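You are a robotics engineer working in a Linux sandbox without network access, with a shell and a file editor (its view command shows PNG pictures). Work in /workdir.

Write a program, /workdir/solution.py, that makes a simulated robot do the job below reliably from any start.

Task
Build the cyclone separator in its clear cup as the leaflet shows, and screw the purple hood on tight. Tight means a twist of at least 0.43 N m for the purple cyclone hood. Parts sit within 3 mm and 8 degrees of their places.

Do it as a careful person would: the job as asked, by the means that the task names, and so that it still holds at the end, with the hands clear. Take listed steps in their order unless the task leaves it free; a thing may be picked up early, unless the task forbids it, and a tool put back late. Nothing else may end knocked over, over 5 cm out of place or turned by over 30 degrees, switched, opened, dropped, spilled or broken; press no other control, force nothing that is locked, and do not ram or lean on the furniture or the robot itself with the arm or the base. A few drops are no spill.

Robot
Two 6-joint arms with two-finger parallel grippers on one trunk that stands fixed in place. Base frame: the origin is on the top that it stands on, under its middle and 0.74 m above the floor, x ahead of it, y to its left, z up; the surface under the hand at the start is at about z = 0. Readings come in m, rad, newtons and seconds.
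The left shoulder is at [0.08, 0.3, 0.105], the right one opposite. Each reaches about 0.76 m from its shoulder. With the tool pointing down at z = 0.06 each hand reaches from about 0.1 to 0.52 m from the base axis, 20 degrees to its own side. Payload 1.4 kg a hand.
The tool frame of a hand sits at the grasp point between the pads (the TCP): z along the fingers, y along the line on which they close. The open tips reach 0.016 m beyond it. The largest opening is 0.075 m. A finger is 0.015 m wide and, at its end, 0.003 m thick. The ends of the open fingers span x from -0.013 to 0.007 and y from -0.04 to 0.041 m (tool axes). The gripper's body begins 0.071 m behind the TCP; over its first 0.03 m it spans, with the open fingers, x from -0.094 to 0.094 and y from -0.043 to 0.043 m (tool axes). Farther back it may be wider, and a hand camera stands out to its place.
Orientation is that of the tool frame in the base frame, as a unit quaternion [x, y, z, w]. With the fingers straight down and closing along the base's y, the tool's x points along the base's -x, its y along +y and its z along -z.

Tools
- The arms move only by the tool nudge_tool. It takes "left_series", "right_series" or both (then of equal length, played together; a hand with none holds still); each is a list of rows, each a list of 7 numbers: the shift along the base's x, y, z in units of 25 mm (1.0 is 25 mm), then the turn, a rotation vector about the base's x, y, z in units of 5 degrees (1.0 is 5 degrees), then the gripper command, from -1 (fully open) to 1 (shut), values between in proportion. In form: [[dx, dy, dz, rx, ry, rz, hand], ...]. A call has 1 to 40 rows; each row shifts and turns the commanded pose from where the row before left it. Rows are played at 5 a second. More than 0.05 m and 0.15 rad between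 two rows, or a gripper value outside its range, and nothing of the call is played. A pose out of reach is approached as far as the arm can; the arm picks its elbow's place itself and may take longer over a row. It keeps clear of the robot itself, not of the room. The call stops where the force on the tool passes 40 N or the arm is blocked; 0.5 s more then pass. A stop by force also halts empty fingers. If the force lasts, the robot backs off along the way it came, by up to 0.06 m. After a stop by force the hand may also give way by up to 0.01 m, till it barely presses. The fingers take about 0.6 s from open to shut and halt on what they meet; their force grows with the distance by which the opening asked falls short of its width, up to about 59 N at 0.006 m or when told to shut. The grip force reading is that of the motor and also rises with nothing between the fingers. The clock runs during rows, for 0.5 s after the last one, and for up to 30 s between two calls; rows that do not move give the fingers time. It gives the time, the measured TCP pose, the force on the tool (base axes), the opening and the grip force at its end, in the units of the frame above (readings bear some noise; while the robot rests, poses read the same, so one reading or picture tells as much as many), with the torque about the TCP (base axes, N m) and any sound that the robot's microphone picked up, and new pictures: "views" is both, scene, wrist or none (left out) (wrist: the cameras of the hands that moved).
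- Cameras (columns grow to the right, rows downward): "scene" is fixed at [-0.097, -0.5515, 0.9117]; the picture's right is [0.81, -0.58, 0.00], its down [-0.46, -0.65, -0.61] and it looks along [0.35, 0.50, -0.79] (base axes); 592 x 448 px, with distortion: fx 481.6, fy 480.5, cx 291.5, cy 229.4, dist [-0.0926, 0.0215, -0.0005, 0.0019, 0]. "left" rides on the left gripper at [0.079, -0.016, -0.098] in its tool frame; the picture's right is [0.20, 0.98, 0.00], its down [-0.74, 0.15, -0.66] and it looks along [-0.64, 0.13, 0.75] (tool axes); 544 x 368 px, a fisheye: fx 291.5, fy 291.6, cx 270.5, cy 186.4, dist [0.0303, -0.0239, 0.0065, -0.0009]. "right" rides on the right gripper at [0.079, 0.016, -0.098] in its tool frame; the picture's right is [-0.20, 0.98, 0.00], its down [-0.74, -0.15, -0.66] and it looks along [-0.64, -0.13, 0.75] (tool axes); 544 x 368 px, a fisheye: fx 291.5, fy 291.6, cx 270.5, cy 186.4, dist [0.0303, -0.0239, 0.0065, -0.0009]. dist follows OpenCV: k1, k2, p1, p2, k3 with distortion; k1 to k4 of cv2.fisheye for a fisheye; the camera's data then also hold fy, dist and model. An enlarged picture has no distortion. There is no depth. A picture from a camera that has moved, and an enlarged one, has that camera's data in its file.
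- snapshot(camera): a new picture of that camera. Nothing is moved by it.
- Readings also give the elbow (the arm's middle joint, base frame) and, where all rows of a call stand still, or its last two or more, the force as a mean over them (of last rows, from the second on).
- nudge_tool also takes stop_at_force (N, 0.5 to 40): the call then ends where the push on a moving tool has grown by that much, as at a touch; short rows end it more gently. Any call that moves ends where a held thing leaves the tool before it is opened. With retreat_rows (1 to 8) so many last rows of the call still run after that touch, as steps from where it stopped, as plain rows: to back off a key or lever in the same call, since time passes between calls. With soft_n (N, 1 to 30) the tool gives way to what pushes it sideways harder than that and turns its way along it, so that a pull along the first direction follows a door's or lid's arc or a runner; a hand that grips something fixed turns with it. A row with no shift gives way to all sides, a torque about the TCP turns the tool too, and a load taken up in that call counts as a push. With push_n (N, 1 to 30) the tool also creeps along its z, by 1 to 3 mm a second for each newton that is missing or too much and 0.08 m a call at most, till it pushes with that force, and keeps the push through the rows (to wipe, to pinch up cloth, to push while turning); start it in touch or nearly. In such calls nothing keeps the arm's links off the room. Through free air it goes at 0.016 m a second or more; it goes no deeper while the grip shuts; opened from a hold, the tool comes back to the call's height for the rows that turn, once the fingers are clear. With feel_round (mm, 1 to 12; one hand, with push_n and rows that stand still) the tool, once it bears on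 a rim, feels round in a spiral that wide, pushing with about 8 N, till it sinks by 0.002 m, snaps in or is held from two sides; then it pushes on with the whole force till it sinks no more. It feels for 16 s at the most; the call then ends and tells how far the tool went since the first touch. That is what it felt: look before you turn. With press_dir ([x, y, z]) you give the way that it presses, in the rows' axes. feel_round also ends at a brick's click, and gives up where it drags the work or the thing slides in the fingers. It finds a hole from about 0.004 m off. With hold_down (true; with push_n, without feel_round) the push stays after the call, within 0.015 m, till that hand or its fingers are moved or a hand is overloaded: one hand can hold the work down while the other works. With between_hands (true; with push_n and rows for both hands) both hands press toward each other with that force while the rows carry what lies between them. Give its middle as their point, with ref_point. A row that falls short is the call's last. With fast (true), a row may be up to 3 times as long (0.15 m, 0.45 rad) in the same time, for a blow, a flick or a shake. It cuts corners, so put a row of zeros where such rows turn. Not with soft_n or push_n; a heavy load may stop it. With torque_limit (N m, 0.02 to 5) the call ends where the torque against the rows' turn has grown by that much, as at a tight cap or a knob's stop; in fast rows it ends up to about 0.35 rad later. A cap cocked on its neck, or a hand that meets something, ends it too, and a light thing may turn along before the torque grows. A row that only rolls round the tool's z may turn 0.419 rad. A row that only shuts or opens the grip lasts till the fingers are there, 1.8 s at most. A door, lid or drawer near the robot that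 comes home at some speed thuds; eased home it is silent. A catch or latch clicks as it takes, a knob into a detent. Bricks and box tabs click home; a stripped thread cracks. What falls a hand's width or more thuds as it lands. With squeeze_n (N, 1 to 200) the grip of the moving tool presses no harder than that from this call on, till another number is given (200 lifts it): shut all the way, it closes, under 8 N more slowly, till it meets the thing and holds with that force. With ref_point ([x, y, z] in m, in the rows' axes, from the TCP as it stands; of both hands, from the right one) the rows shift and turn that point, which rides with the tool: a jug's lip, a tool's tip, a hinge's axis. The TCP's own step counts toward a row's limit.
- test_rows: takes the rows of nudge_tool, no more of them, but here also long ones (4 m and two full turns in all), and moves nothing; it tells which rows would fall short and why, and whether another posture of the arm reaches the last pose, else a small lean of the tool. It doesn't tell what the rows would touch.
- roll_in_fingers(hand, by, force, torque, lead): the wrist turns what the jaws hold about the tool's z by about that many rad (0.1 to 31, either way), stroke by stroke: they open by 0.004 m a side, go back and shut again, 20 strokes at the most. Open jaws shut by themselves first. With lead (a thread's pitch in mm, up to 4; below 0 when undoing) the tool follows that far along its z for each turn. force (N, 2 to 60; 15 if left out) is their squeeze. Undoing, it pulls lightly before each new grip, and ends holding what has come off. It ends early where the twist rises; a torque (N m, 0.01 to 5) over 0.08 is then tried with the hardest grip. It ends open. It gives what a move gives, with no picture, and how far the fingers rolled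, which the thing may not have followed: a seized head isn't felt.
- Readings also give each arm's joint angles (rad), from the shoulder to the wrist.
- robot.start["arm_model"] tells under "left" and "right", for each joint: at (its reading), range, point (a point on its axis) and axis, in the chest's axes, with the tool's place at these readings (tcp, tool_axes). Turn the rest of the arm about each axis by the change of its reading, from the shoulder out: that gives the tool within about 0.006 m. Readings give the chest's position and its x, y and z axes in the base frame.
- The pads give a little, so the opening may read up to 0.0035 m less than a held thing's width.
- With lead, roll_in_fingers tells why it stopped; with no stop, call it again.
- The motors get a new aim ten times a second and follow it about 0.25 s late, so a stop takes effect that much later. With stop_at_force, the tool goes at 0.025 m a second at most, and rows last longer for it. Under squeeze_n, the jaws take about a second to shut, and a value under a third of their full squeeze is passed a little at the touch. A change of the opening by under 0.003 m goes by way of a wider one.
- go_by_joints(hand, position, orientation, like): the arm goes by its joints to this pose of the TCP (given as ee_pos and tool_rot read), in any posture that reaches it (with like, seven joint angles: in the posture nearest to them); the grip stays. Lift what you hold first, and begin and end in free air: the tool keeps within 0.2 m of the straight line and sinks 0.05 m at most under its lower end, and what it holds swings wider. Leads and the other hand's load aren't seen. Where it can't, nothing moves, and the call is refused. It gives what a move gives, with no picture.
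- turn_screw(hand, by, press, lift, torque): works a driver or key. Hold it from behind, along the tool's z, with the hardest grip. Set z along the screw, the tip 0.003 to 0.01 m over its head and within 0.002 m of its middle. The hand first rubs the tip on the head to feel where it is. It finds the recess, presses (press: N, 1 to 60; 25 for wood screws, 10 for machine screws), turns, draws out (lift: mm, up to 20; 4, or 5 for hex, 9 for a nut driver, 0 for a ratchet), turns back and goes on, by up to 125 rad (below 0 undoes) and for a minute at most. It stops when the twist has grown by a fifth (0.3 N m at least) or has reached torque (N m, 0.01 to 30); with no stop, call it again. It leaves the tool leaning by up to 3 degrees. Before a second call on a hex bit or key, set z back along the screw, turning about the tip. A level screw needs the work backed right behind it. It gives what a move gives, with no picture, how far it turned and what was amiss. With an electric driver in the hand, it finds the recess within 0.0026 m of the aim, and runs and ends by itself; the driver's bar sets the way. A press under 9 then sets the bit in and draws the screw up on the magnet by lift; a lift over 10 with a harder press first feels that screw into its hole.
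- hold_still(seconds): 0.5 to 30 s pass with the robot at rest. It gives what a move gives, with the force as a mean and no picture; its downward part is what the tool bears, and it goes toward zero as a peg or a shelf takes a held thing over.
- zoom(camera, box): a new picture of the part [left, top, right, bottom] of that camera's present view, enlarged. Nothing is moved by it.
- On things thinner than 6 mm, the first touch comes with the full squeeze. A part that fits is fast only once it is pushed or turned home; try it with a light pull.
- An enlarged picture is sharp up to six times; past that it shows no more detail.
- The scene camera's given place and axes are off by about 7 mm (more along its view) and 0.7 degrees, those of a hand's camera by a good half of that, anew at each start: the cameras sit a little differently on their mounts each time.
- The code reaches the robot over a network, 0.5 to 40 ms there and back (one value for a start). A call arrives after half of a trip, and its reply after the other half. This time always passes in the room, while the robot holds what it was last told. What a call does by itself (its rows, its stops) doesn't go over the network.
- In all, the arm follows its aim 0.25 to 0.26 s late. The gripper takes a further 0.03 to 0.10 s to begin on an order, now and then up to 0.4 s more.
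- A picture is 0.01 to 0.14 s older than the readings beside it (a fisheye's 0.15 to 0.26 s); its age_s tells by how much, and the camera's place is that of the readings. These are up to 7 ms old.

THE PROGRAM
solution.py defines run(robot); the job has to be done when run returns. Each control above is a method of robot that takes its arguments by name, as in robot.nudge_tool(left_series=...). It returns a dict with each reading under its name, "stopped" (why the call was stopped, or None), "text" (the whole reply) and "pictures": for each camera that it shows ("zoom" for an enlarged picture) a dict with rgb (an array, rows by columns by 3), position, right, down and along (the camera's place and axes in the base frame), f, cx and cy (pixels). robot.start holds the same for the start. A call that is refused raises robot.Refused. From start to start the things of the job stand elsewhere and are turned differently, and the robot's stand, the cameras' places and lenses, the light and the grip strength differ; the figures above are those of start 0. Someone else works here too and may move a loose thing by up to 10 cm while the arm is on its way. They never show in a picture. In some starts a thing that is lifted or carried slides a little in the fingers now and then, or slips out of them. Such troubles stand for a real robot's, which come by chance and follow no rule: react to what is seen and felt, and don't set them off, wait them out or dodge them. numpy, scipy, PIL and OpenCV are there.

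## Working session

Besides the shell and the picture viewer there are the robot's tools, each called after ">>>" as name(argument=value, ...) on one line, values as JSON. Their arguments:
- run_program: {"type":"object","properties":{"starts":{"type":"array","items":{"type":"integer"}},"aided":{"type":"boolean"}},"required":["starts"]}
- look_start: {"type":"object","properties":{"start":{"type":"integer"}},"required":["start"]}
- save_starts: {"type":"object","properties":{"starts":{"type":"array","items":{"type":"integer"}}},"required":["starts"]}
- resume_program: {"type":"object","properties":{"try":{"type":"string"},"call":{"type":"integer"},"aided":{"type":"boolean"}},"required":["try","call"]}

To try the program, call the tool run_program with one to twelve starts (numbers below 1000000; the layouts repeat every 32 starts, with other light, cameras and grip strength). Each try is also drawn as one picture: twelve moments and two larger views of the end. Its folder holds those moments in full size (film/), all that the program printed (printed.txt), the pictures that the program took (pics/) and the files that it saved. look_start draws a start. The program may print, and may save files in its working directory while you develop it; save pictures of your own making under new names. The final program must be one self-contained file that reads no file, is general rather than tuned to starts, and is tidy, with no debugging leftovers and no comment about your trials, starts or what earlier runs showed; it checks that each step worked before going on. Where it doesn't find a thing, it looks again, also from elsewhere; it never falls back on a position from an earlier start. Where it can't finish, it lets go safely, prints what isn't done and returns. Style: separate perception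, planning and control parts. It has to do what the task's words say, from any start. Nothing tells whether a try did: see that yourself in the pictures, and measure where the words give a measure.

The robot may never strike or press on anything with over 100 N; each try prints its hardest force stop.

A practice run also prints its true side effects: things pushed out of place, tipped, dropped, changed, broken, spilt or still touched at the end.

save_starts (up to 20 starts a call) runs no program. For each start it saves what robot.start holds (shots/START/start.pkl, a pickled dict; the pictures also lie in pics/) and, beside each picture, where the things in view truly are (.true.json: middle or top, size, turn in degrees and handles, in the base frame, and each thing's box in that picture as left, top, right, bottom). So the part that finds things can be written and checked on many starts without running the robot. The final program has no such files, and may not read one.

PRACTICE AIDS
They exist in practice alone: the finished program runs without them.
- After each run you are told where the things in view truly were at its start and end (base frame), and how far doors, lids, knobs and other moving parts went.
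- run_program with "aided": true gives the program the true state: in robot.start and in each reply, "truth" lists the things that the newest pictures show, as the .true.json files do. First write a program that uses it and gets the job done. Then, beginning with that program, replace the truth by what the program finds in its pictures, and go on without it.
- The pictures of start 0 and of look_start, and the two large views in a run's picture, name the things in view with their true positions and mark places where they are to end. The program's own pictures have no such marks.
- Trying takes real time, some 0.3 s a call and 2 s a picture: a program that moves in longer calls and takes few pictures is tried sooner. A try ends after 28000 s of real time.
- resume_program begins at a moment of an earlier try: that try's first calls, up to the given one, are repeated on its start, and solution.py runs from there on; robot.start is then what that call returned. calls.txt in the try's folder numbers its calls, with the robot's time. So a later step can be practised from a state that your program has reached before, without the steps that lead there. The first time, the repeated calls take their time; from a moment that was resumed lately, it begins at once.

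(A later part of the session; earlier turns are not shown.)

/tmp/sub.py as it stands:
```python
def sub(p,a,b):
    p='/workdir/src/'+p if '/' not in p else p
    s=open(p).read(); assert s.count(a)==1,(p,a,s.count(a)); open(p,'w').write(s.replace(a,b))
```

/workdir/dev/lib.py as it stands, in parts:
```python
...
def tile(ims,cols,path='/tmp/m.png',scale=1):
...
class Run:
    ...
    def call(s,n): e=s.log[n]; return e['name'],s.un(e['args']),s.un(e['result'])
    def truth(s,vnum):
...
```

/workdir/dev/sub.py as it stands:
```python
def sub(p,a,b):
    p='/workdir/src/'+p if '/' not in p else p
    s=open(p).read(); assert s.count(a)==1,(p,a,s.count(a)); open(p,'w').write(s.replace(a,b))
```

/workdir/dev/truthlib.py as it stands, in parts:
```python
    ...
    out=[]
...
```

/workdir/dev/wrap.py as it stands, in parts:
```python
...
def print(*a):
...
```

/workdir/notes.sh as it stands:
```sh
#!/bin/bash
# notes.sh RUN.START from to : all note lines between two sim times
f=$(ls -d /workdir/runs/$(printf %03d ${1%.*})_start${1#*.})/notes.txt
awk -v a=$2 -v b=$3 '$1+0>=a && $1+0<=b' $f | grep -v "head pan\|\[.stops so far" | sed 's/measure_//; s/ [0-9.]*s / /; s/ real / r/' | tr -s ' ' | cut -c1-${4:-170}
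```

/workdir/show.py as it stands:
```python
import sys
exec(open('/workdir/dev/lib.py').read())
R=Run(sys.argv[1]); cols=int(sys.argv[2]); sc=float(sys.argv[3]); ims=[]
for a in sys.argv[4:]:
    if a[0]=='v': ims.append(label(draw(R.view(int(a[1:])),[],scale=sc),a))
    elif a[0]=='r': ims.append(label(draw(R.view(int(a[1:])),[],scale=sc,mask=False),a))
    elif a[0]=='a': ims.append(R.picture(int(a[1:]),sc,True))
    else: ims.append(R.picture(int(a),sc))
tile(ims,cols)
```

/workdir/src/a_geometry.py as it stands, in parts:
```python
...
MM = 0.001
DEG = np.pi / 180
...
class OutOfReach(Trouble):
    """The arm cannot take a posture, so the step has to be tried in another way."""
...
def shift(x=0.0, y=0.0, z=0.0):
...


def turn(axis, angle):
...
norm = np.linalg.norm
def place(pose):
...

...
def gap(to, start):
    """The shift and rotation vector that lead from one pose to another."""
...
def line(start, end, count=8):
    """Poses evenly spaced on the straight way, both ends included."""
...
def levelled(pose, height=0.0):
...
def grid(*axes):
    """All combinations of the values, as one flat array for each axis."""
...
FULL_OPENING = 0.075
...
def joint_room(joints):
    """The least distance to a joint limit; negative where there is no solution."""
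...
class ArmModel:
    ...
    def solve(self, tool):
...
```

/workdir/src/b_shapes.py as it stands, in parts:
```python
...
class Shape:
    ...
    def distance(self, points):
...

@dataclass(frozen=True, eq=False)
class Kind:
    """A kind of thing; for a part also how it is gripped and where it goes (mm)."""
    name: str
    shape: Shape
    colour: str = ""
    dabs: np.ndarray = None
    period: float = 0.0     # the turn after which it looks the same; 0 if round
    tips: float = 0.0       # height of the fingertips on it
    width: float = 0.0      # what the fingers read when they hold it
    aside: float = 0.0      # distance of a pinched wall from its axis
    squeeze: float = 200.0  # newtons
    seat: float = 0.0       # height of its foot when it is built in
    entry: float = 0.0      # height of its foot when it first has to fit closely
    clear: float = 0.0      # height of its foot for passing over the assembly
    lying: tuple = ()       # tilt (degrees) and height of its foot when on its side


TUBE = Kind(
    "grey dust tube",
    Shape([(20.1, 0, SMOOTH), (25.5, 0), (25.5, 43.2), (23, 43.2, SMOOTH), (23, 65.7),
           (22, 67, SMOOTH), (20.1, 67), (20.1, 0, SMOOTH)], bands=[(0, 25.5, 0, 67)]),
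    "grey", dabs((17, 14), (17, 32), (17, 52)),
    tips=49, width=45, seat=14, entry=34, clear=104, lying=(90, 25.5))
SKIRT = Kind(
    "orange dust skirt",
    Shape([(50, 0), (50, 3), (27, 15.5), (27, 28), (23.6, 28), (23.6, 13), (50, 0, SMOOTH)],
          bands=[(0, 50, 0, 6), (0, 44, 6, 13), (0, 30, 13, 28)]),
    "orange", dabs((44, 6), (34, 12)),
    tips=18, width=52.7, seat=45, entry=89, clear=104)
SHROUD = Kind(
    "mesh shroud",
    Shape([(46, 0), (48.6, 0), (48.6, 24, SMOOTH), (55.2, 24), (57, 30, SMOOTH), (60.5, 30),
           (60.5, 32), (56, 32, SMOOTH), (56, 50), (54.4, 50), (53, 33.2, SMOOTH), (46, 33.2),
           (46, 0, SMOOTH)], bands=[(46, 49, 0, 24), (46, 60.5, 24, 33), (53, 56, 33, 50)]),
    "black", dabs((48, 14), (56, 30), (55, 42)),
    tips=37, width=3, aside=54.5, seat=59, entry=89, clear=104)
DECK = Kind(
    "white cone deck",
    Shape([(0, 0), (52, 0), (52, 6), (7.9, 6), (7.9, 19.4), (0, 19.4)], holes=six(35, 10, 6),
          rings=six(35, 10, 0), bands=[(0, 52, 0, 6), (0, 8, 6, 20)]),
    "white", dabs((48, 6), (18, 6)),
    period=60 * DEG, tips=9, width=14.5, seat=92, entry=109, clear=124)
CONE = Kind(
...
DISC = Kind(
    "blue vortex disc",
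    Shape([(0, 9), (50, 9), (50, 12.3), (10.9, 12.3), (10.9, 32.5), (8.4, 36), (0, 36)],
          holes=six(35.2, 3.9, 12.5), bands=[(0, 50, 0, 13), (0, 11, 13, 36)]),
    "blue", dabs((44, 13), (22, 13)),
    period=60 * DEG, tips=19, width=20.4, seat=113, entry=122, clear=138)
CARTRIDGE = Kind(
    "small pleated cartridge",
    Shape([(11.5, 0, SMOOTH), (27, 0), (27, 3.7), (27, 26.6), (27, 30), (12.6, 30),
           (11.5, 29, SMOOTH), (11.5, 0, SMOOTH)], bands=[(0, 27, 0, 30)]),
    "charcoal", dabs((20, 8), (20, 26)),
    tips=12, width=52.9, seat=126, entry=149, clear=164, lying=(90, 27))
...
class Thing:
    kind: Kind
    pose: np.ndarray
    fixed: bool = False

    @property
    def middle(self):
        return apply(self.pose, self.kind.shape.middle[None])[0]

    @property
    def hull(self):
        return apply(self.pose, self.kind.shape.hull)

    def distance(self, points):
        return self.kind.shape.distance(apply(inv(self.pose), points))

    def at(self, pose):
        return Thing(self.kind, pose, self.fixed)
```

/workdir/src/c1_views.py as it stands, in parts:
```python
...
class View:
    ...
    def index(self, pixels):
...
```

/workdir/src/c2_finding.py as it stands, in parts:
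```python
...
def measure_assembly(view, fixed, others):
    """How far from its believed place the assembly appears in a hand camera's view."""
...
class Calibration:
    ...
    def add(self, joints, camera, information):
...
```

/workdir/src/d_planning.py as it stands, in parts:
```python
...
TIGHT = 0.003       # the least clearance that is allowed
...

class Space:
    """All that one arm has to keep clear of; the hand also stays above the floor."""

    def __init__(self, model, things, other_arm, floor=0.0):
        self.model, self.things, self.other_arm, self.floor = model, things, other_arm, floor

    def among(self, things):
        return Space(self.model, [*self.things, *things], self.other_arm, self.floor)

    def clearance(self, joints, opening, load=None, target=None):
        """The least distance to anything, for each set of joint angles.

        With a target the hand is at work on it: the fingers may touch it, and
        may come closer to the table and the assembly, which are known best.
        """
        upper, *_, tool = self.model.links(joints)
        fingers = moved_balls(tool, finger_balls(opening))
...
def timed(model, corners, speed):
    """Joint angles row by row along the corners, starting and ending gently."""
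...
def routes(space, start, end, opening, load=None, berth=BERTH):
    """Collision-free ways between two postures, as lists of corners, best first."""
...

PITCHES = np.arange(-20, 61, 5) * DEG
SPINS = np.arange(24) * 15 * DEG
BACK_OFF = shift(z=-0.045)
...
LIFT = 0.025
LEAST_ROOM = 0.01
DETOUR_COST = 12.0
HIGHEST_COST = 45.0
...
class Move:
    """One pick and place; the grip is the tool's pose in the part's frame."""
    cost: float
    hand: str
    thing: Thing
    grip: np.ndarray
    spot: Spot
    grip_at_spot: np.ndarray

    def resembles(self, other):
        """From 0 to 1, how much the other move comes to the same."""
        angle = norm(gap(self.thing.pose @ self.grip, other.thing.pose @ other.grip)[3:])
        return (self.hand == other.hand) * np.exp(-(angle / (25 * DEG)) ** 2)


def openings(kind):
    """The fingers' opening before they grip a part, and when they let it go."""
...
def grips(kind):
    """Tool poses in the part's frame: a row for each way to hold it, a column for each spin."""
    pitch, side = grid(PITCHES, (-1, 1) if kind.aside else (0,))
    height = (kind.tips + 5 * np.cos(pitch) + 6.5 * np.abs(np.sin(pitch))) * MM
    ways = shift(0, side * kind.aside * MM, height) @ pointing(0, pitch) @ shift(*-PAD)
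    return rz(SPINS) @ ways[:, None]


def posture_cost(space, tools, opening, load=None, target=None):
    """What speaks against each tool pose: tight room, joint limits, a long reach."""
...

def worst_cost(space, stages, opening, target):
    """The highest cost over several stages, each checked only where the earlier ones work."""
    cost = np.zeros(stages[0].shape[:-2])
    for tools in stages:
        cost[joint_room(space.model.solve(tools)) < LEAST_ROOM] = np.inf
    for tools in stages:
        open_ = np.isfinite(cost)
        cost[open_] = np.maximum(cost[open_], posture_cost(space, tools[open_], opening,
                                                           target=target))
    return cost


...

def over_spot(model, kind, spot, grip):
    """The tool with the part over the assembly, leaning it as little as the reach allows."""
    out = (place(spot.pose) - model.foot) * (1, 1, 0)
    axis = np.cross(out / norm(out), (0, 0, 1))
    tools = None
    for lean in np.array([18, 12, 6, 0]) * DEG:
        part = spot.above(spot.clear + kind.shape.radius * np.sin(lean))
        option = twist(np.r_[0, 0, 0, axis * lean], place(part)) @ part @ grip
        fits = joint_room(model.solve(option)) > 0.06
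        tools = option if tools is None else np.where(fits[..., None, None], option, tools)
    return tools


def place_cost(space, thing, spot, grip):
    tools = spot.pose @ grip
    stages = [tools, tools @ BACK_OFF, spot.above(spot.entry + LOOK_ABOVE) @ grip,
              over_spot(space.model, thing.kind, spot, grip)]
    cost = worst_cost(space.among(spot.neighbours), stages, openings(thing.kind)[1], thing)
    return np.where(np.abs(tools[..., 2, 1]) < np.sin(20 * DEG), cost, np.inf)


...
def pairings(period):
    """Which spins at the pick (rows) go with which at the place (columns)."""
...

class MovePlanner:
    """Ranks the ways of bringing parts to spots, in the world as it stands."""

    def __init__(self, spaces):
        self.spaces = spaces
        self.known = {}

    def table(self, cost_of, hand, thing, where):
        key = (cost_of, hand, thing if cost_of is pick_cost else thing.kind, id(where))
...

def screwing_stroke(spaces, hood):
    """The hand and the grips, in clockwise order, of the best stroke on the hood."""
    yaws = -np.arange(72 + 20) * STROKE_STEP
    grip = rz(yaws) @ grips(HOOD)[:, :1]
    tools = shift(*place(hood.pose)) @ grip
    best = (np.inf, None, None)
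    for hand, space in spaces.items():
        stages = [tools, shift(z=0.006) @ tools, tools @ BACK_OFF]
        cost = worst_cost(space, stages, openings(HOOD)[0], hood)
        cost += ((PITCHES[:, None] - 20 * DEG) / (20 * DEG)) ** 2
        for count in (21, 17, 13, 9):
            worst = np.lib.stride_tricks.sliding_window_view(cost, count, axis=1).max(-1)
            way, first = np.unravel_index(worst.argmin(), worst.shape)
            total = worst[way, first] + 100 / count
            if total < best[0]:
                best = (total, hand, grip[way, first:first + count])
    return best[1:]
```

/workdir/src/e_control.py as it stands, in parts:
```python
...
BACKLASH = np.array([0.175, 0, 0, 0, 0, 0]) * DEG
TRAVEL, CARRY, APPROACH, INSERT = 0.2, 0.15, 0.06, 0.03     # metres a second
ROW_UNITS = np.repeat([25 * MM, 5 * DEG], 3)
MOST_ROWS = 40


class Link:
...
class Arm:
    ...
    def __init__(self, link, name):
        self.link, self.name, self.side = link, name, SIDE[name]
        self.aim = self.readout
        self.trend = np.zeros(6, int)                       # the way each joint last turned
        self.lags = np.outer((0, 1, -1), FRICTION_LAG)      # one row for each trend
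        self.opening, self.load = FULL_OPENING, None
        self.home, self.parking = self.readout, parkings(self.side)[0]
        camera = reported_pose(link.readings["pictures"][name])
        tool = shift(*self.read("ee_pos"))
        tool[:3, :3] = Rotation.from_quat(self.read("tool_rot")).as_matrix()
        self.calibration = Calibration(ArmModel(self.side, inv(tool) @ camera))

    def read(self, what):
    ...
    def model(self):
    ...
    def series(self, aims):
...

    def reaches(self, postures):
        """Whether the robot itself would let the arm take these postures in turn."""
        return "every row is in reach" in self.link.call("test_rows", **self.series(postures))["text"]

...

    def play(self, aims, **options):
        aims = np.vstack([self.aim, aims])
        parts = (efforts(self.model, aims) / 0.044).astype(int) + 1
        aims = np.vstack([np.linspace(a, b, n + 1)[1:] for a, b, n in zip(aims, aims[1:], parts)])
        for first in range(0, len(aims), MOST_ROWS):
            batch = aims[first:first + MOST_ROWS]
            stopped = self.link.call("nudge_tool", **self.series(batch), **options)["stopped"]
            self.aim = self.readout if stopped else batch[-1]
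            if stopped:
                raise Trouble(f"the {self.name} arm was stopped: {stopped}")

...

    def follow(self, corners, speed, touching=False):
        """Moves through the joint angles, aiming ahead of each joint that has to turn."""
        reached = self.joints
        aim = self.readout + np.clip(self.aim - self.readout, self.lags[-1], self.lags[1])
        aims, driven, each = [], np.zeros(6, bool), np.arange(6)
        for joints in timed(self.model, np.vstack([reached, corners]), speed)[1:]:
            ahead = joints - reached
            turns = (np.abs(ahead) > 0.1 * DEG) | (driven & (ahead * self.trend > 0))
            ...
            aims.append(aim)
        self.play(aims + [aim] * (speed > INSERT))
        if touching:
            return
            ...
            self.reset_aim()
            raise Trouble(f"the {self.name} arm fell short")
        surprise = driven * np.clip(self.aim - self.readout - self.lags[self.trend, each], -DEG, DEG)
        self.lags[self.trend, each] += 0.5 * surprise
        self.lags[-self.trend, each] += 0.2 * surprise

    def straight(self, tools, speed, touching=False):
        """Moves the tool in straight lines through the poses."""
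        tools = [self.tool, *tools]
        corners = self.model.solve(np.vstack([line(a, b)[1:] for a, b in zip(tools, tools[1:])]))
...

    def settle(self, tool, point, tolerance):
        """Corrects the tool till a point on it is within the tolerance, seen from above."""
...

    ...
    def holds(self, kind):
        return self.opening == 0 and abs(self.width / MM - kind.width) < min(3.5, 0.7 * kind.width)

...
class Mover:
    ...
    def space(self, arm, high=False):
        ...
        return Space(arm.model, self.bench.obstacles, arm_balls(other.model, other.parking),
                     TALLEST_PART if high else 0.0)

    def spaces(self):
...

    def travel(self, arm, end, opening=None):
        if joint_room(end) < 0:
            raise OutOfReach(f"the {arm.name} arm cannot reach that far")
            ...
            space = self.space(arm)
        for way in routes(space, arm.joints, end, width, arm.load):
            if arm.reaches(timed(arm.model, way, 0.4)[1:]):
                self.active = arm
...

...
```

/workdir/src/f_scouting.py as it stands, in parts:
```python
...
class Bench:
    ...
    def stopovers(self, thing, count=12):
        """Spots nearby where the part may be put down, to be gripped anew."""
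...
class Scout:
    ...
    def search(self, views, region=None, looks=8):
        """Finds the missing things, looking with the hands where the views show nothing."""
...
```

```bash
cd /workdir; ./notes.sh 29.98 345 400 150; python3 show.py 29.98 3 0.8 192 193 194 195 202 209
```

```text
 346.0 l v0.20 at [167 -201 76] err [2.4 3.8 -3.9 0.7 -0.4 -0.4] F [-1 2 2] Mz -0.01 w 46.6
 346.0 #189 loose v123 cone sup 0.76 n 157 moved [-1.8 2.7 1.6 -0.5 0.1 -0.0] err[-1.3 2.3 1.2] tilt 0.7/0 true[134 -247 27]
 347.9 l v0.06 at [153 -236 53] err [-0.4 1.4 -2.5 0.6 0.2 -0.2] F [-1 2 0] Mz -0.05 w 46.6
 352.2 l v0.06 at [153 -235 78] err [-0.5 1.4 -1.0 0.5 0.0 -0.1] F [0 -0 -2] Mz -0.01 w 23.0
 352.2 #191 held v124 cone sup 0.81 n 100 moved [-0.1 0.0 -0.9 1.0 -0.3 -0.0] err[-1.1 0.6 1.1] tilt 0.8/1 true[133 -244 50]
 356.9 l v0.15 at [275 -62 189] err [4.7 0.7 -2.0 -0.6 0.6 0.4] F [0 0 1] Mz -0.02 w 22.6
 358.4 l v0.06 at [271 -65 157] err [0.2 -1.8 -1.8 -0.3 0.7 -0.0] F [0 1 1] Mz -0.05 w 22.6
 358.4 #192 held v125 cone sup 0.73 n 198 moved [-0.1 -0.2 0.1 -0.0 0.4 -0.0] err[-0.2 2.1 1.2] tilt 1.1/1 true[262 -71 129]
 358.4 #193 assembly v126 sup 0.63 n 1241 top moves [-0.2 0.9 1.3] [0.2 0.1 0.1]
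 360.2 l v0.03 at [271 -63 158] err [0.4 -0.6 2.4 -0.5 0.4 -0.4] F [-0 -2 0] Mz -0.01 w 22.6
 361.5 l v0.03T at [270 -62 141] err [-0.6 0.7 -2.9 0.3 0.2 -0.2] F [0 1 1] Mz -0.05 w 22.6
 362.8 l v0.03T at [269 -62 128] err [-1.0 0.1 -1.6 0.3 0.1 -0.2] F [1 0 1] Mz -0.04 w 22.6
 364.1 l v0.03T at [271 -64 122] err [0.7 -1.8 6.1 -1.1 -0.7 0.3] F [-3 -0 6] Mz 0.02 w 22.6
 365.2 l v0.03 at [272 -64 123] err [1.3 -1.3 2.2 -0.8 -0.2 0.3] F [-0 2 -1] Mz 0.02 w 22.6
 366.2 l v0.03 at [272 -63 122] err [1.3 -1.0 1.7 -0.5 -0.2 0.2] F [-1 1 -0] Mz 0.01 w 22.6
 367.1 l v0.03 at [272 -63 122] err [1.3 -1.0 1.7 -0.5 -0.2 0.2] F [-1 1 -1] Mz 0.02 w 22.6
 367.1 == lower r742 True z -0.3
 370.8 l v0.06 at [239 -43 146] err [-0.2 1.4 -1.8 0.4 0.4 0.0] F [0 -1 -1] Mz -0.02 w 33.6
 370.8 #194 assembly v127 sup 0.56 n 1508 top moves [0.6 0.5 2.0] [0.2 0.2 0.3]
 370.8 #195 seated v127 cone sup 0.68 n 163 moved [-10.0 5.7 1.0 0.4 2.0 0.0] err[-10.4 8.2 3.0] tilt 2.2/0 true[264 -69 95]
 370.8 PRINT The yellow cyclone cone: it does not sit right.
 375.2 l v0.06 at [210 -23 170] err [-0.2 0.9 0.1 -0.4 -0.2 -0.0] F [0 0 -2] Mz -0.07 w 44.7
 375.2 == choose_move r764 YELLOW CYCLONE CONE left cost 7.9 pitch 30 final True[54 24 76 69 60 -64][64 17 87 52 105 28]
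 379.9 l v0.20 at [289 -36 162] err [1.3 1.6 -3.0 1.3 -1.1 -0.1] F [-3 2 -2] Mz 0.02 w 46.8
 379.9 #202 loose v133 cone sup 0.62 n 272 moved [11.8 -8.4 -0.8 -0.4 -2.3 -0.0] err[-0.4 -0.4 0.2] tilt 0.4/0 true[264 -69 95]
 379.9 PRINT The yellow cyclone cone: it has been moved.
 383.9 l v0.06 at [291 -34 181] err [1.6 0.7 -0.7 0.3 -0.2 0.2] F [-2 1 -0] Mz 0.02 w 57.3
 383.9 == choose_move r781 YELLOW CYCLONE CONE right cost 11.3 pitch 30 final True[16 -10 129 50 62 -69][43 -7 112 52 69 -40]
 392.5 l v0.20 at [-88 651 276] err [3.1 3.5 -3.6 -0.7 0.3 0.3] F [1 0 1] Mz -0.01 w 57.3
 397.4 r v0.20 at [304 -218 98] err [1.0 -0.4 1.6 -0.0 -0.3 0.1] F [-0 -0 0] Mz 0.00 w 46.8
 397.4 #210 loose v139 cone sup 0.65 n 191 moved [0.3 0.1 1.0 -0.1 -0.2 -0.0] err[0.4 -0.2 0.9] tilt 0.4/0 true[285 -187 27]
 399.6 r v0.06 at [305 -193 60] err [1.1 2.0 2.0 0.6 0.1 0.5] F [-0 -0 2] Mz 0.01 w 46.8
```

View /tmp/m.png

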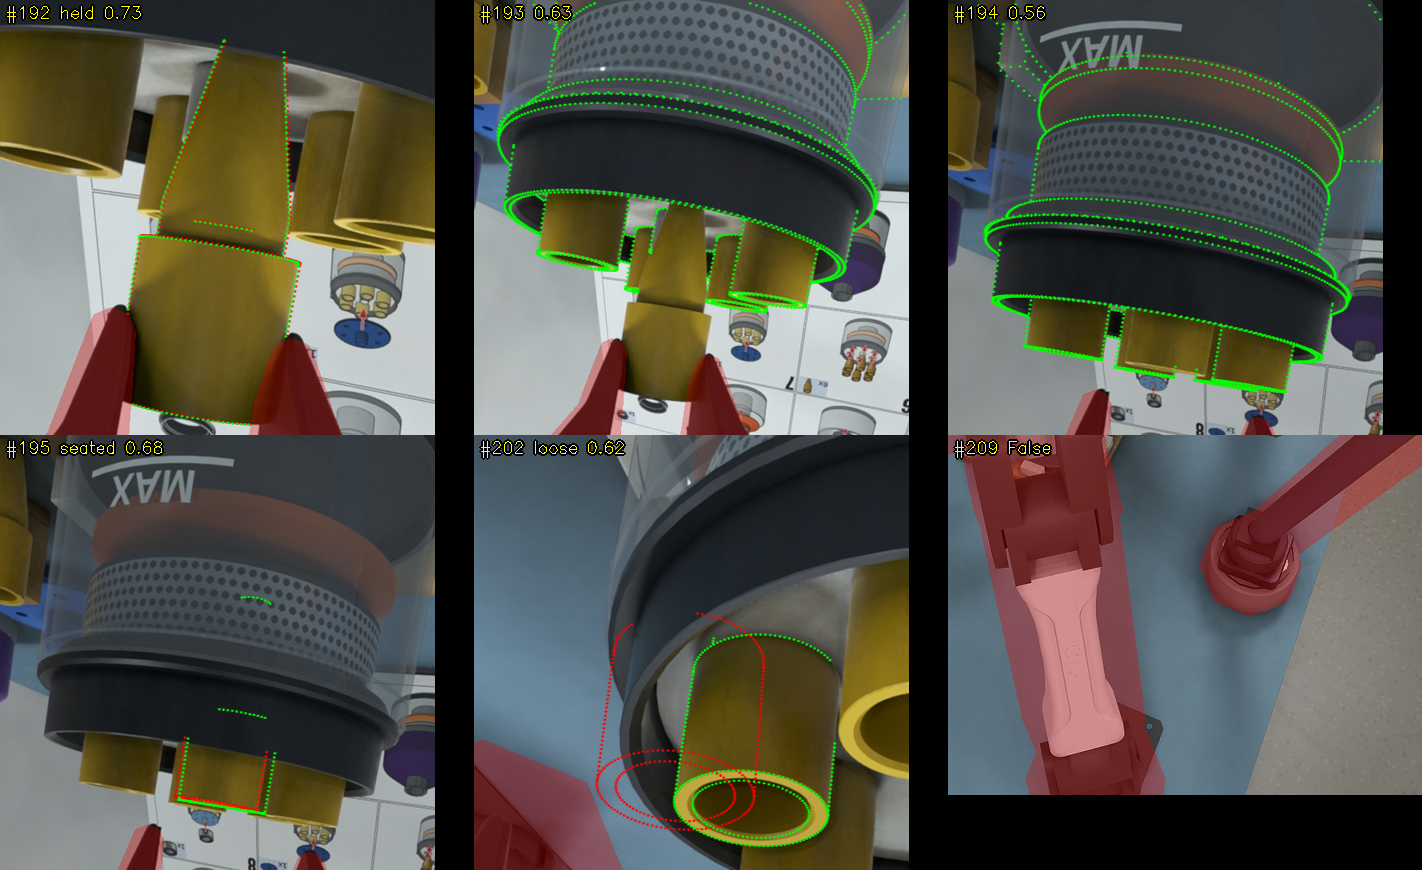

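```bash
cd /workdir; cat > dev/bias2.py <<'E'
exec(open('/workdir/dev/lib.py').read())
from collections import defaultdict
S=defaultdict(list)
for d in [d for n in sys.argv[1:] for d in sorted(glob.glob('/workdir/runs/%03d_start*'%int(n)))]:
    R=Run('%d.%s'%(int(d.split('/')[-1][:3]),d.split('start')[-1])); L=R.log
    for i,e in enumerate(L):
        if e['name']!='measure_seated' or [x['name'] for x in L[i-3:i]]!=['measure_held','measure_assembly','measure_assembly']: continue
        _,ah,rh=R.call(i-3); k=ah[1].kind
        if k not in (DECK,DISC): continue
        _,(v,fixed,others),r1=R.call(i-2)
        th=[t for t in R.truth(ah[0].num) if t.kind is k]
        if not th: continue
        tool=ah[3]; u=-tool[:3,0]*(1,1,0); u/=norm(u); B=np.array([u,np.cross((0,0,1),u)])*1000
        seat=Thing(k,levelled(R.jig,k.seat*MM)); eh=B@(ah[1].at(rh.pose).middle-th[0].middle); row=[]
        for n in (len(fixed),5,4,3,1):
            f=measure_assembly(v,fixed[:n],fixed[n:]+others); row+=[*(B@(seat.at(f.motion@seat.pose).middle-seat.middle)-eh),f.support]
        S[k.name].append(row+[*-eh,0])
for k,v in S.items():
    v=np.array(v); print(k,len(v))
    for j,n in zip(range(0,18,3),('all','to deck','to shroud','to skirt','jig','none')): print('  %-10s %4.1f±%.1f %4.1f±%.1f max %.1f sup %.2f min %.2f'%(n,v[:,j].mean(),v[:,j].std(),v[:,j+1].mean(),v[:,j+1].std(),norm(v[:,j:j+2],axis=1).max(),v[:,j+2].mean(),v[:,j+2].min()))
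E
python3 dev/bias2.py 26 29; grep -A14 "DISC" runs/029_start96/notes.txt | grep -v "head pan" | cut -c1-150 | head -30
```

```text
white cone deck 18
  all         0.3±0.6 -0.0±0.6 max 1.4 sup 0.65 min 0.58
  to deck     0.3±0.6 -0.0±0.6 max 1.4 sup 0.65 min 0.58
  to shroud   0.3±0.6 -0.0±0.6 max 1.4 sup 0.65 min 0.58
  to skirt    0.4±0.7 -0.0±0.6 max 1.7 sup 0.63 min 0.54
  jig         0.1±0.5 -0.0±0.5 max 1.5 sup 0.73 min 0.61
  none        0.1±0.4 -0.3±0.6 max 1.5 sup 0.00 min 0.00
blue vortex disc 17
  all         0.4±0.6 -0.4±0.8 max 1.6 sup 0.59 min 0.54
  to deck     0.4±0.7 -0.4±0.8 max 1.7 sup 0.65 min 0.60
  to shroud   0.4±0.7 -0.4±0.8 max 1.7 sup 0.69 min 0.64
  to skirt    0.5±0.5 -0.3±0.6 max 1.9 sup 0.65 min 0.49
  jig         0.5±0.5 -0.2±0.8 max 2.2 sup 0.69 min 0.58
  none        0.1±0.5  0.3±0.6 max 1.5 sup 0.00 min 0.00
 417.8 == choose_move 0s real 913 BLUE VORTEX DISC right cost 0.6 pitch 20 final True[29 22 98 35 84 -17][60 25 67 63 94 12]
 423.3    l v0.20 at [252 467 278] err [-0.9 -0.6 1.4 0.5 -0.2 -0.0] F [0 -0 -1] Mz 0.00 w 33.4
 427.1    r v0.20 at [428 -120 75] err [-2.0 -1.1 -0.0 0.3 -0.3 -0.0] F [0 -0 -0] Mz -0.01 w 44.7
 427.1 #210 measure_loose v167 0.4s disc sup 0.69 n 556 moved [-2.6 -0.5 2.0 0.2 -0.1 0.1] err[-0.1 0.2 0.4] tilt 0.1/0 yaw 0.0 true[427 -100 18]
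 429.4    r v0.06 at [438 -109 35] err [0.0 -0.7 0.4 -0.3 0.1 0.2] F [-0 0 1] Mz 0.04 w 44.7
 432.4    r v0.06 at [435 -111 56] err [-2.6 -1.7 -3.6 -0.5 0.6 -0.0] F [-1 -0 -1] Mz 0.02 w 20.5
 432.4 #212 measure_held v168 0.2s disc sup 0.68 n 441 moved [-0.0 -0.5 -0.2 0.1 0.0 -0.0] err[0.1 -0.2 0.5] tilt 0.8/1 yaw -0.1 true[424 -102 39]
 437.0    r v0.15 at [302 56 171] err [-0.8 -0.2 -1.1 0.0 0.5 0.1] F [-1 -2 -2] Mz 0.06 w 20.5
 438.4    r v0.06 at [302 56 162] err [-0.4 0.3 -1.2 -0.3 0.4 0.1] F [1 1 1] Mz 0.00 w 20.5
 438.4 #213 measure_held v169 0.2s disc sup 0.65 n 443 moved [-0.1 -0.1 0.0 -0.1 -0.0 0.0] err[0.4 -0.8 0.7] tilt 0.6/1 yaw 0.0 true[291 66 145]
 438.4 #214 measure_assembly v170 0.6s sup 0.57 n 733 top moves [1.5 -0.2 0.2] [-0.2 0.1 0.2]
 440.3    r v0.03 at [305 54 158] err [1.1 -1.9 -0.9 -0.2 0.0 0.1] F [1 2 0] Mz -0.02 w 20.5
 441.2    r v0.03 at [306 58 159] err [1.4 2.4 -0.7 0.3 -0.5 -0.2] F [-2 -4 -2] Mz 0.05 w 20.5
 442.3    r v0.03 at [304 57 157] err [-0.5 0.9 -1.9 -0.2 0.2 0.0] F [-2 -4 -3] Mz -0.04 w 20.5
 443.6    r v0.03T at [303 58 147] err [-1.2 2.3 0.2 0.1 -0.0 0.1] F [2 2 1] Mz -0.02 w 20.5
```

```bash
cd /workdir; cat > dev/bias3.py <<'E'
exec(open('/workdir/dev/lib.py').read())
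from collections import defaultdict
import re
S=defaultdict(list); PARENT={SKIRT:TUBE,SHROUD:None,DECK:SHROUD,DISC:DECK,CARTRIDGE:DISC,TUBE:None}
for d in [d for n in sys.argv[1:] for d in sorted(glob.glob('/workdir/runs/%03d_start*'%int(n)))]:
    R=Run('%d.%s'%(int(d.split('/')[-1][:3]),d.split('start')[-1])); L=R.log; N=open(d+'/notes.txt').read().split('\n'); fin={None:np.zeros(3)}; mv=R.moves
    for i,e in enumerate(L):
        if e['name']!='measure_seated' or [x['name'] for x in L[i-3:i]]!=['measure_held','measure_assembly','measure_assembly']: continue
        (_,ah,rh),(_,a1,r1),(_,as_,rs)=[R.call(j) for j in (i-3,i-2,i)]; k=ah[1].kind
        if k not in PARENT: continue
        tr=lambda v:[t for t in R.truth(v.num) if t.kind is k]
        th,ts=tr(ah[0]),tr(as_[0][0])
        if not th or not ts or PARENT[k] not in fin: continue
        tool=ah[3]; u=-tool[:3,0]*(1,1,0); u/=norm(u); B=np.array([u,np.cross((0,0,1),u)])*1000
        seat=Thing(k,levelled(R.jig,k.seat*MM)); fin[k]=ts[0].middle-seat.middle
        aim=B@(seat.at(r1.motion@seat.pose).middle-seat.middle)-B@(ah[1].at(rh.pose).middle-th[0].middle)
        j=next(n for n,l in enumerate(N) if '#%d measure_seated'%i in l); j=max(n for n in range(j) if '== lower' in N[n]); j=max(n for n in range(j) if ' err [' in N[n] and ' at [' in N[n])
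        er=np.array(re.search(r'err \[(.*?)\]',N[j]).group(1).split(),float); lever=ah[1].at(rh.pose).middle-place(tool)
        ctl=B@(er[:3]*MM+np.cross(er[3:]*DEG,lever))
        S[k.name].append(np.r_[B@fin[k],aim,ctl,B@fin[PARENT[k]]])
for k,v in S.items():
    v=np.array(v); y=np.r_[v[:,0],v[:,1]]; X=np.vstack([np.c_[v[:,2::2],np.tile((1,0),(len(v),1))],np.c_[v[:,3::2],np.tile((0,1),(len(v),1))]])
    c=np.linalg.lstsq(X,y,rcond=None)[0]
    print('%-24s aim %.2f ctl %.2f parent %.2f const %.2f %.2f resid %.2f'%(k,*c,(y-X@c).std()),'| ctl',v[:,4:6].mean(0).round(1),v[:,4:6].std(0).round(1),'| rel to parent max %.1f'%norm(v[:,:2]-v[:,6:],axis=1).max())
E
python3 dev/bias3.py 26 29
```

```text
grey dust tube           aim 0.59 ctl 0.52 parent 0.00 const 0.07 -0.22 resid 0.55 | ctl [0.2 0.1] [0.3 0.4] | rel to parent max 1.7
orange dust skirt        aim 0.11 ctl 0.68 parent 0.16 const 0.25 -0.05 resid 0.41 | ctl [0.5 0. ] [0.5 0.5] | rel to parent max 1.9
mesh shroud              aim -0.03 ctl 0.42 parent -0.00 const 0.27 0.04 resid 0.46 | ctl [ 0.3 -0.2] [0.5 0.5] | rel to parent max 1.3
white cone deck          aim 0.58 ctl 0.87 parent 0.37 const -0.13 0.01 resid 0.57 | ctl [ 0.3 -0.1] [0.6 0.5] | rel to parent max 1.7
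blue vortex disc         aim 0.90 ctl 0.67 parent 0.07 const 0.38 -0.34 resid 0.37 | ctl [ 0.2 -0.2] [0.6 0.4] | rel to parent max 2.9
small pleated cartridge  aim 0.77 ctl 0.74 parent 0.24 const 0.24 -0.40 resid 0.52 | ctl [0.4 0.3] [0.5 0.5] | rel to parent max 1.4
```

```bash
cd /workdir
grep -h "DROP" runs/027_*/notes.txt | awk '{$1="";print}' | cut -c1-110 | awk '{print}' | grep -v "tilt 0;$" | head -70; python3 - <<'E'
exec(open('/workdir/dev/lib.py').read())
R=Run('27.64'); print([t for t in R.views[60]['truth'] if 'cone' in t['name']][:1])
E
```

```text
 DROP tube f0.68 from [40 5 117] -> tube [209 37 26] tilt 90;
 DROP cone f0.42 from [-102 -20 107] -> deck [163 376 10] tilt 0; cone [-121 -14 10] tilt 77;
 DROP cone f0.50 from [-46 -52 127] -> deck [163 376 10] tilt 0; cone [-35 -101 10] tilt 77;
 DROP disc f0.72 from [9 -7 153] -> deck [163 376 10] tilt 0; cone [24 19 41] tilt 0; disc [112 -108 20] tilt 
 DROP cartridge f0.66 from [56 -116 129] -> deck [163 376 10] tilt 0; cone [24 19 41] tilt 0; disc [106 -103 2
 DROP hood f0.65 from [136 -105 209] -> tube [197 125 26] tilt 90; deck [163 376 10] tilt 0; cone [24 19 41] t
 DROP tube f0.81 from [-7 5 101] -> tube [4 -19 54] tilt 123;
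 DROP cone f0.56 from [-89 -52 131] -> tube [4 -19 54] tilt 123; deck [221 322 10] tilt 0; cone [-123 -41 10] 
 DROP cone f0.28 from [-115 -111 132] -> tube [4 -19 54] tilt 123; deck [221 322 10] tilt 0; cone [-118 -119 2
 DROP cone f0.10 from [-67 -287 73] -> tube [4 -19 54] tilt 123; deck [221 322 10] tilt 0; cone [-69 -288 27] 
 DROP cone f0.51 from [-3 -162 144] -> tube [4 -19 54] tilt 123; deck [221 322 10] tilt 0; cone [-7 -183 67] t
 DROP cone f0.05 from [91 -108 71] -> tube [4 -19 54] tilt 123; deck [221 322 10] tilt 0; cone [90 -114 27] ti
 DROP cone f0.75 from [9 -39 131] -> tube [4 -19 54] tilt 123; deck [221 322 10] tilt 0; cone [70 -121 10] til
 DROP disc f0.96 from [-2 2 136] -> tube [-10 -22 52] tilt 87; deck [221 322 10] tilt 0; cone [70 -121 10] til
 DROP cartridge f0.48 from [96 -147 118] -> tube [-10 -22 52] tilt 87; deck [221 322 10] tilt 0; cone [70 -121
 DROP hood f0.79 from [58 -33 178] -> tube [-10 -22 52] tilt 87; deck [221 322 10] tilt 0; cone [204 -41 10] t
 DROP tube f0.59 from [6 68 128] -> tube [52 153 34] tilt 180;
 DROP cone f0.55 from [22 37 187] -> deck [157 331 10] tilt 0; cone [-33 1 24] tilt 77;
 DROP cone f0.48 from [3 104 111] -> deck [157 331 10] tilt 0; cone [-33 1 24] tilt 77; cone [15 103 10] tilt 
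 DROP cone f0.75 from [-20 -14 137] -> deck [157 331 10] tilt 0; cone [6 28 33] tilt 105; cone [-33 1 24] tilt
 DROP cone f0.22 from [147 -39 97] -> deck [157 331 10] tilt 0; cone [6 28 33] tilt 105; cone [-33 1 24] tilt 
 DROP cone f0.27 from [107 -204 74] -> deck [157 331 10] tilt 0; cone [6 28 33] tilt 105; cone [-33 1 24] tilt
 DROP cone f0.72 from [29 -54 131] -> deck [157 331 10] tilt 0; cone [6 28 33] tilt 105; cone [-33 1 24] tilt 
 DROP disc f0.38 from [101 -113 142] -> deck [157 331 10] tilt 0; cone [6 28 33] tilt 105; cone [-33 1 24] til
 DROP cartridge f0.09 from [-111 -345 49] -> deck [157 331 10] tilt 0; cone [6 28 33] tilt 105; cone [-33 1 24
 DROP hood f0.34 from [192 -215 109] -> deck [157 331 10] tilt 0; cone [6 28 33] tilt 105; cone [-33 1 24] til
 DROP tube f0.52 from [80 110 118] ->
 DROP disc f0.58 from [60 -74 128] -> deck [230 354 10] tilt 0; disc [84 -99 31] tilt 24;
 DROP hood f1.00 from [-0 0 198] -> deck [230 354 10] tilt 0; disc [84 -99 31] tilt 24; hood [-21 -7 129] tilt
 DROP tube f0.48 from [90 -10 125] -> tube [187 -53 34] tilt 180;
 DROP cone f0.70 from [55 -31 131] -> deck [128 355 10] tilt 0; cone [108 -54 17] tilt 102; cone [71 -6 98] ti
 DROP cone f0.06 from [-123 62 76] -> deck [128 355 10] tilt 0; cone [-124 61 27] tilt 0; cone [71 -6 98] tilt
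 DROP cone f0.41 from [-85 72 126] -> deck [128 355 10] tilt 0; cone [-111 46 10] tilt 77; cone [71 -6 98] til
 DROP cone f0.29 from [-114 29 101] -> deck [128 355 10] tilt 0; cone [-143 41 11] tilt 77; cone [71 -6 98] ti
 DROP disc f0.07 from [129 -130 57] -> deck [128 355 10] tilt 0; cone [71 -6 98] tilt 0; disc [130 -135 18] ti
 DROP hood f0.91 from [-3 3 180] -> deck [128 355 10] tilt 0; hood [-25 -2 121] tilt 106; cone [139 80 10] til
 DROP cone f0.73 from [22 0 137] -> tube [-1 1 48] tilt 0; deck [166 343 10] tilt 0; cone [30 -19 41] tilt 1;
 DROP cone f0.72 from [-42 -12 133] -> tube [0 1 48] tilt 0; deck [166 343 10] tilt 0; cone [-36 -21 41] tilt 
 DROP cone f0.99 from [-5 -36 137] -> tube [0 1 48] tilt 0; deck [166 343 10] tilt 0; cone [-37 4 24] tilt 77;
 DROP cone f0.38 from [103 -205 76] -> tube [0 1 48] tilt 0; deck [166 343 10] tilt 0; cone [-37 4 24] tilt 77
 DROP cone f0.78 from [7 -39 138] -> tube [0 1 48] tilt 0; deck [166 343 10] tilt 0; cone [-37 4 24] tilt 77; 
 DROP disc f0.81 from [10 0 139] -> tube [0 1 48] tilt 0; deck [166 343 10] tilt 0; cone [-37 4 24] tilt 77; c
 DROP cartridge f0.29 from [-95 -118 107] -> tube [0 1 48] tilt 0; deck [166 343 10] tilt 0; cone [-37 4 24] t
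 DROP hood f0.53 from [134 -108 143] -> tube [0 1 48] tilt 0; deck [166 343 10] tilt 0; cone [-37 4 24] tilt 7
 DROP tube f0.30 from [140 98 141] -> tube [195 53 26] tilt 90;
 DROP cone f0.54 from [-54 -77 166] -> deck [225 360 10] tilt 0; cone [-107 -54 10] tilt 77;
 DROP tube f0.09 from [-101 39 64] -> tube [-153 28 26] tilt 90; cone [-218 67 10] tilt 77;
 DROP cone f0.49 from [-66 -43 125] -> deck [263 375 10] tilt 0; cone [37 -63 36] tilt 0; cone [-93 -35 10] ti
 DROP cone f0.33 from [96 -5 149] -> deck [263 375 10] tilt 0; cone [37 -63 36] tilt 0; cone [186 71 10] tilt 
 DROP cone f0.65 from [3 -79 143] -> deck [263 375 10] tilt 0; cone [37 -63 36] tilt 0; cone [21 -95 10] tilt 
 DROP disc f0.12 from [154 -142 67] -> deck [263 375 10] tilt 0; cone [37 -63 36] tilt 0; cone [21 -95 10] til
 DROP hood f0.15 from [226 -334 80] -> deck [263 375 10] tilt 0; cone [37 -63 36] tilt 0; cone [21 -95 10] til
[{'name': 'white cone deck', 'centre': [0.455, 0.441, 0.01], 'size': [0.104, 0.102, 0.02], 'yaw': 142.0, 'tilt': 0, 'foot_top_z': [0.0, 0.02]}]
```

```bash
cd /workdir; cp -r src /tmp/src_029; mkdir -p old; cp -r src old/src_029; python3 - <<'E'
exec(open('dev/sub.py').read())
# ---- shapes
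sub('b_shapes.py','''    width: float = 0.0      # what the fingers read when they hold it
''','''    width: float = 0.0      # what the fingers read when they hold it
    slack: float = 3.5      # by how much that reading may differ
''')
sub('b_shapes.py','''    lying: tuple = ()       # tilt (degrees) and height of its foot when on its side
''','''    floats: bool = False    # whether it has more than a millimetre of play in its seat
    lying: tuple = ()       # tilt (degrees) and height of its foot when on its side
''')
sub('b_shapes.py','tips=49, width=45, seat=14','tips=49, width=47.5, slack=6, seat=14')
sub('b_shapes.py','tips=37, width=3, aside','tips=37, width=3, slack=2.1, aside')
sub('b_shapes.py','seat=92, entry=109, clear=124)','seat=92, entry=109, clear=124, floats=True)')
sub('b_shapes.py','seat=113, entry=122, clear=138)','seat=113, entry=122, clear=138, floats=True)')
# ---- planning
sub('d_planning.py','''    """All that one arm has to keep clear of; the hand also stays above the floor."""

    def __init__(self, model, things, other_arm, floor=0.0):
        self.model, self.things, self.other_arm, self.floor = model, things, other_arm, floor

    def among(self, things):
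        return Space(self.model, [*self.things, *things], self.other_arm, self.floor)
''','''    """All that one arm has to keep clear of."""
    model: ArmModel
    things: list
    other_arm: np.ndarray       # balls that fill it
    floor: float = 0.0          # the hand stays above this height
    setbacks: list = ()         # tool poses at which moves have failed

    def among(self, things):
        return replace(self, things=[*self.things, *things])

    def aversion(self, tools):
        """A cost for tool poses that are like those of the setbacks."""
        alike = np.zeros(tools.shape[:-2])
        for failed in self.setbacks:
            alike += np.exp(-((gap(tools, failed) / np.repeat([0.04, 25 * DEG], 3)) ** 2).sum(-1))
        return 1.5 * alike ** 2
''')
sub('d_planning.py','class Space:','@dataclass\nclass Space:')
sub('d_planning.py','''PITCHES = np.arange(-20, 61, 5) * DEG
''','''PITCHES = np.arange(-30, 61, 5) * DEG
ALL_PITCHES = np.arange(-180, 180, 5) * DEG
''')
sub('d_planning.py','''    grip_at_spot: np.ndarray

    def resembles(self, other):
        """From 0 to 1, how much the other move comes to the same."""
        angle = norm(gap(self.thing.pose @ self.grip, other.thing.pose @ other.grip)[3:])
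        return (self.hand == other.hand) * np.exp(-(angle / (25 * DEG)) ** 2)
''','''
    @property
    def tool(self):
        return self.thing.pose @ self.grip
''')
sub('d_planning.py','grid(PITCHES, (-1, 1) if kind.aside','grid(ALL_PITCHES if kind.lying else PITCHES, (-1, 1) if kind.aside')
s=open('src/d_planning.py').read()
a=s.index('def worst_cost'); b=s.index('def over_spot')
s=s[:a]+'''def worst_cost(space, stages, opening, target, slant=90 * DEG):
    """The highest cost over the stages; the fingers have to close within a slant of level."""
    cost = np.where(np.abs(stages[0][..., 2, 1]) <= np.sin(slant), 0.0, np.inf)
    for tools in stages:
        cost[joint_room(space.model.solve(tools)) < LEAST_ROOM] = np.inf
    for tools in stages:
        viable = np.isfinite(cost)
        cost[viable] = np.maximum(cost[viable],
                                  posture_cost(space, tools[viable], opening, target=target))
    return cost


def lift_height(space, thing):
    """How far a part has to go straight up to be free of all else."""
    near = [other for other in space.things if other is not thing
            and norm(other.middle - thing.middle) < other.kind.shape.size + 0.12]
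    for height in np.arange(LIFT, 0.1, 0.01):
        if all(other.distance(thing.hull + (0, 0, height)).min() > TIGHT for other in near):
            break
    return height


def pick_cost(space, thing, pose, grip):
    tools = pose @ grip
    lifted = shift(z=lift_height(space, thing) if pose is thing.pose else LIFT) @ tools
    cost = worst_cost(space, [tools, tools @ BACK_OFF, lifted], openings(thing.kind)[0], thing,
                      8 * DEG)
    pitch = np.arctan2(-grip[..., 2, 0], -grip[..., 2, 2])
    return cost + np.minimum(((pitch - 22 * DEG) / (20 * DEG)) ** 2, 6)


'''+s[b:]
s=s.replace('''    cost = worst_cost(space.among(spot.neighbours), stages, openings(thing.kind)[1], thing)
    return np.where(np.abs(tools[..., 2, 1]) < np.sin(20 * DEG), cost, np.inf)''','''    return worst_cost(space.among(spot.neighbours), stages, openings(thing.kind)[1], thing,
                      20 * DEG)''')
a=s.index('class MovePlanner'); b=s.index('def screwing_stroke')
s=s[:a]+'''def least_sum(picking, placing):
    """The cost of the best move, from the costs of each way of holding at both its ends."""
    cost = (picking + placing).min(-1)
    return np.where(cost < HIGHEST_COST, cost, np.inf)


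class MovePlanner:
    """Finds the best way of bringing parts to spots, in the world as it stands."""

    def __init__(self, spaces):
        self.spaces = spaces
        self.known = {}

    def table(self, cost_of, thing, where):
        """The costs of picking at a pose, or of placing at a spot, by hand, way and spin."""
        grip = grips(thing.kind)
        key = (thing if cost_of is pick_cost else thing.kind, id(where))
        if key not in self.known:
            self.known[key] = where, [cost_of(space, thing, where, grip)
                                      for space in self.spaces.values()]
        tools = (where if cost_of is pick_cost else where.pose) @ grip
        return np.add(self.known[key][1], [space.aversion(tools) for space in self.spaces.values()])

    def picking(self, things, poses):
        return np.array([self.table(pick_cost, thing, pose).min(2).ravel()
                         for thing, pose in zip(things, poses)])

    def placing(self, thing, spots):
        return np.array([self.table(place_cost, thing, spot).min(2).ravel() for spot in spots])

    def direct(self, thing, spot):
        """The best single move to the spot."""
        cost = (self.table(pick_cost, thing, thing.pose)[..., None] + pairings(spot.period)
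                + self.table(place_cost, thing, spot)[:, :, None])
        hand, way, spin, _ = np.unravel_index(cost.argmin(), cost.shape)
        return Move(cost.min() if cost.min() < HIGHEST_COST else np.inf, list(self.spaces)[hand],
                    thing, grips(thing.kind)[way, spin], spot)

    def match(self, things, spots):
        """The part and spot to begin with: the pair that would lose most by waiting."""
        crowded = [replace(spot, neighbours=[Thing(things[0].kind, other.pose, fixed=True)
                                             for other in spots if other is not spot])
                   for spot in spots] if len(spots) > 1 else spots
        picking = self.picking(things, [thing.pose for thing in things])[:, None]
        now, later = (np.minimum(least_sum(picking, self.placing(things[0], ends)), HIGHEST_COST)
                      for ends in (spots, crowded))
        urgency = later - 1.5 * now
        i, j = max(zip(*linear_sum_assignment(now + 0.5 * later)), key=lambda pair: urgency[pair])
        return things[i], spots[j]

    def first_move(self, thing, spot, stopovers):
        """The first move on the best way to the spot, which may lead over two stopovers."""
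        direct = self.direct(thing, spot)
        if direct.cost < DETOUR_COST + 6 or not stopovers:
            return direct
        picking = self.picking(itertools.repeat(thing), [other.pose for other in stopovers])
        placing = self.placing(thing, stopovers)
        onward = least_sum(picking, self.placing(thing, [spot])) + DETOUR_COST
        hops = least_sum(picking[:, None], placing) + DETOUR_COST
        onward = np.minimum(onward, (hops + onward).min(1))
        whole = least_sum(self.picking([thing], [thing.pose]), placing) + onward
        if whole.min() < direct.cost:
            return self.direct(thing, stopovers[whole.argmin()])
        return direct


'''+s[b:]
open('src/d_planning.py','w').write(s)
# ---- control
s=open('src/e_control.py').read()
a=s.index('    def reaches'); b=s.index('    def play')
s=s[:a]+'''    def accepts(self, corners):
        """Whether the robot itself would let the arm move through these joint angles."""
        aims = self.aims_along(corners, TRAVEL)[0]
        aims = aims[::-(len(aims) // MOST_ROWS + 1)][::-1]
        return "every row is in reach" in self.link.call("test_rows", **self.series(aims))["text"]

    def way_to(self, tool):
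        """Joint angles along the straight line to the tool pose."""
        return self.corners_through([self.tool, tool])

    def corners_through(self, tools):
        corners = self.model.solve(np.vstack([line(a, b)[1:] for a, b in zip(tools, tools[1:])]))
        if joint_room(corners).min() < -0.01:
            raise OutOfReach(f"the {self.name} arm cannot reach that far")
        return corners

'''+s[b:]
a=s.index('    def follow'); b=s.index('        if touching:')
s=s[:a]+'''    def aims_along(self, corners, speed):
        """Aims that run ahead of each joint that has to turn; the last trend; which ones turn."""
        reached, trend = self.joints, self.trend
        aim = self.readout + np.clip(self.aim - self.readout, self.lags[-1], self.lags[1])
        aims, driven = [], np.zeros(6, bool)
        for joints in timed(self.model, np.vstack([reached, corners]), speed)[1:]:
            ahead = joints - reached
            turns = (np.abs(ahead) > 0.1 * DEG) | (driven & (ahead * trend > 0))
            trend = np.where(turns, np.sign(ahead), trend).astype(int)
            reached, driven = np.where(turns, joints, reached), driven | turns
            aim = np.where(turns, joints + trend * BACKLASH + self.lags[trend, EACH], aim)
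            aims.append(aim)
        return aims, trend, driven

    def follow(self, corners, speed, touching=False):
        """Moves through the joint angles; in free air it checks the result and learns the lags."""
        aims, self.trend, driven = self.aims_along(corners, speed)
        self.play(aims + aims[-1:] * (speed > INSERT))
'''+s[b:]
s=s.replace('''        surprise = driven * np.clip(self.aim - self.readout - self.lags[self.trend, each], -DEG, DEG)
        self.lags[self.trend, each] += 0.5 * surprise
        self.lags[-self.trend, each] += 0.2 * surprise''','''        surprise = np.clip(self.aim - self.readout - self.lags[self.trend, EACH], -DEG, DEG)
        self.lags[self.trend, EACH] += 0.5 * driven * surprise
        self.lags[-self.trend, EACH] += 0.2 * driven * surprise''')
s=s.replace('MOST_ROWS = 40\n','MOST_ROWS = 40\nEACH = np.arange(6)\n')
a=s.index('        tools = [self.tool, *tools]'); b=s.index('    def settle')
s=s[:a]+'''        self.follow(self.corners_through([self.tool, *tools]), speed, touching)

'''+s[b:]
s=s.replace('''    def way_to(self, tool):
        """Joint angles along the straight line to the tool pose."""
        return self.corners_through([self.tool, tool])

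    def corners_through(self, tools):
''','''    def corners_through(self, tools):
        """Joint angles along the straight lines between the tool poses."""
''')
s=s.replace("abs(self.width / MM - kind.width) < min(3.5, 0.7 * kind.width)","abs(self.width / MM - kind.width) < kind.slack")
s=s.replace("        self.opening, self.load = FULL_OPENING, None\n","        self.opening, self.load, self.setbacks = FULL_OPENING, None, []\n")
s=s.replace("TALLEST_PART if high else 0.0)","TALLEST_PART if high else 0.0, arm.setbacks)")
s=s.replace('''    def travel(self, arm, end, opening=None):
        if joint_room(end) < 0:''','''    def travel(self, arm, end, opening=None, then=None):
        """Moves the arm to the joint angles, provided that it can then go on to a tool pose."""
        if joint_room(end) < 0:''')
s=s.replace('''        for way in routes(space, arm.joints, end, width, arm.load):
            if arm.reaches(timed(arm.model, way, 0.4)[1:]):''','''        onward = [] if then is None else arm.corners_through([arm.model.tool(end), then])
        for way in routes(space, arm.joints, end, width, arm.load):
            if arm.accepts([*way[1:], *onward]):''')
open('src/e_control.py','w').write(s)
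E
sed -n '/def travel/,/def park/p' src/e_control.py
```

```text
    def travel(self, arm, end, opening=None, then=None):
        """Moves the arm to the joint angles, provided that it can then go on to a tool pose."""
        if joint_room(end) < 0:
            raise OutOfReach(f"the {arm.name} arm cannot reach that far")
        if self.active not in (None, arm):
            self.park(self.active)
        if opening is not None:
            arm.opening = opening
        width = max(arm.opening, arm.width)
        space = self.space(arm, high=bool(self.bench.missing()))
        if space.clearance(np.array([arm.joints, end]), width, arm.load).min() < TIGHT:
            space = self.space(arm)
        onward = [] if then is None else arm.corners_through([arm.model.tool(end), then])
        for way in routes(space, arm.joints, end, width, arm.load):
            if arm.accepts([*way[1:], *onward]):
                self.active = arm
                arm.follow(way[1:], CARRY if arm.load else TRAVEL)
                return
        raise OutOfReach(f"no free way was found for the {arm.name} arm")

    def park(self, arm):
```

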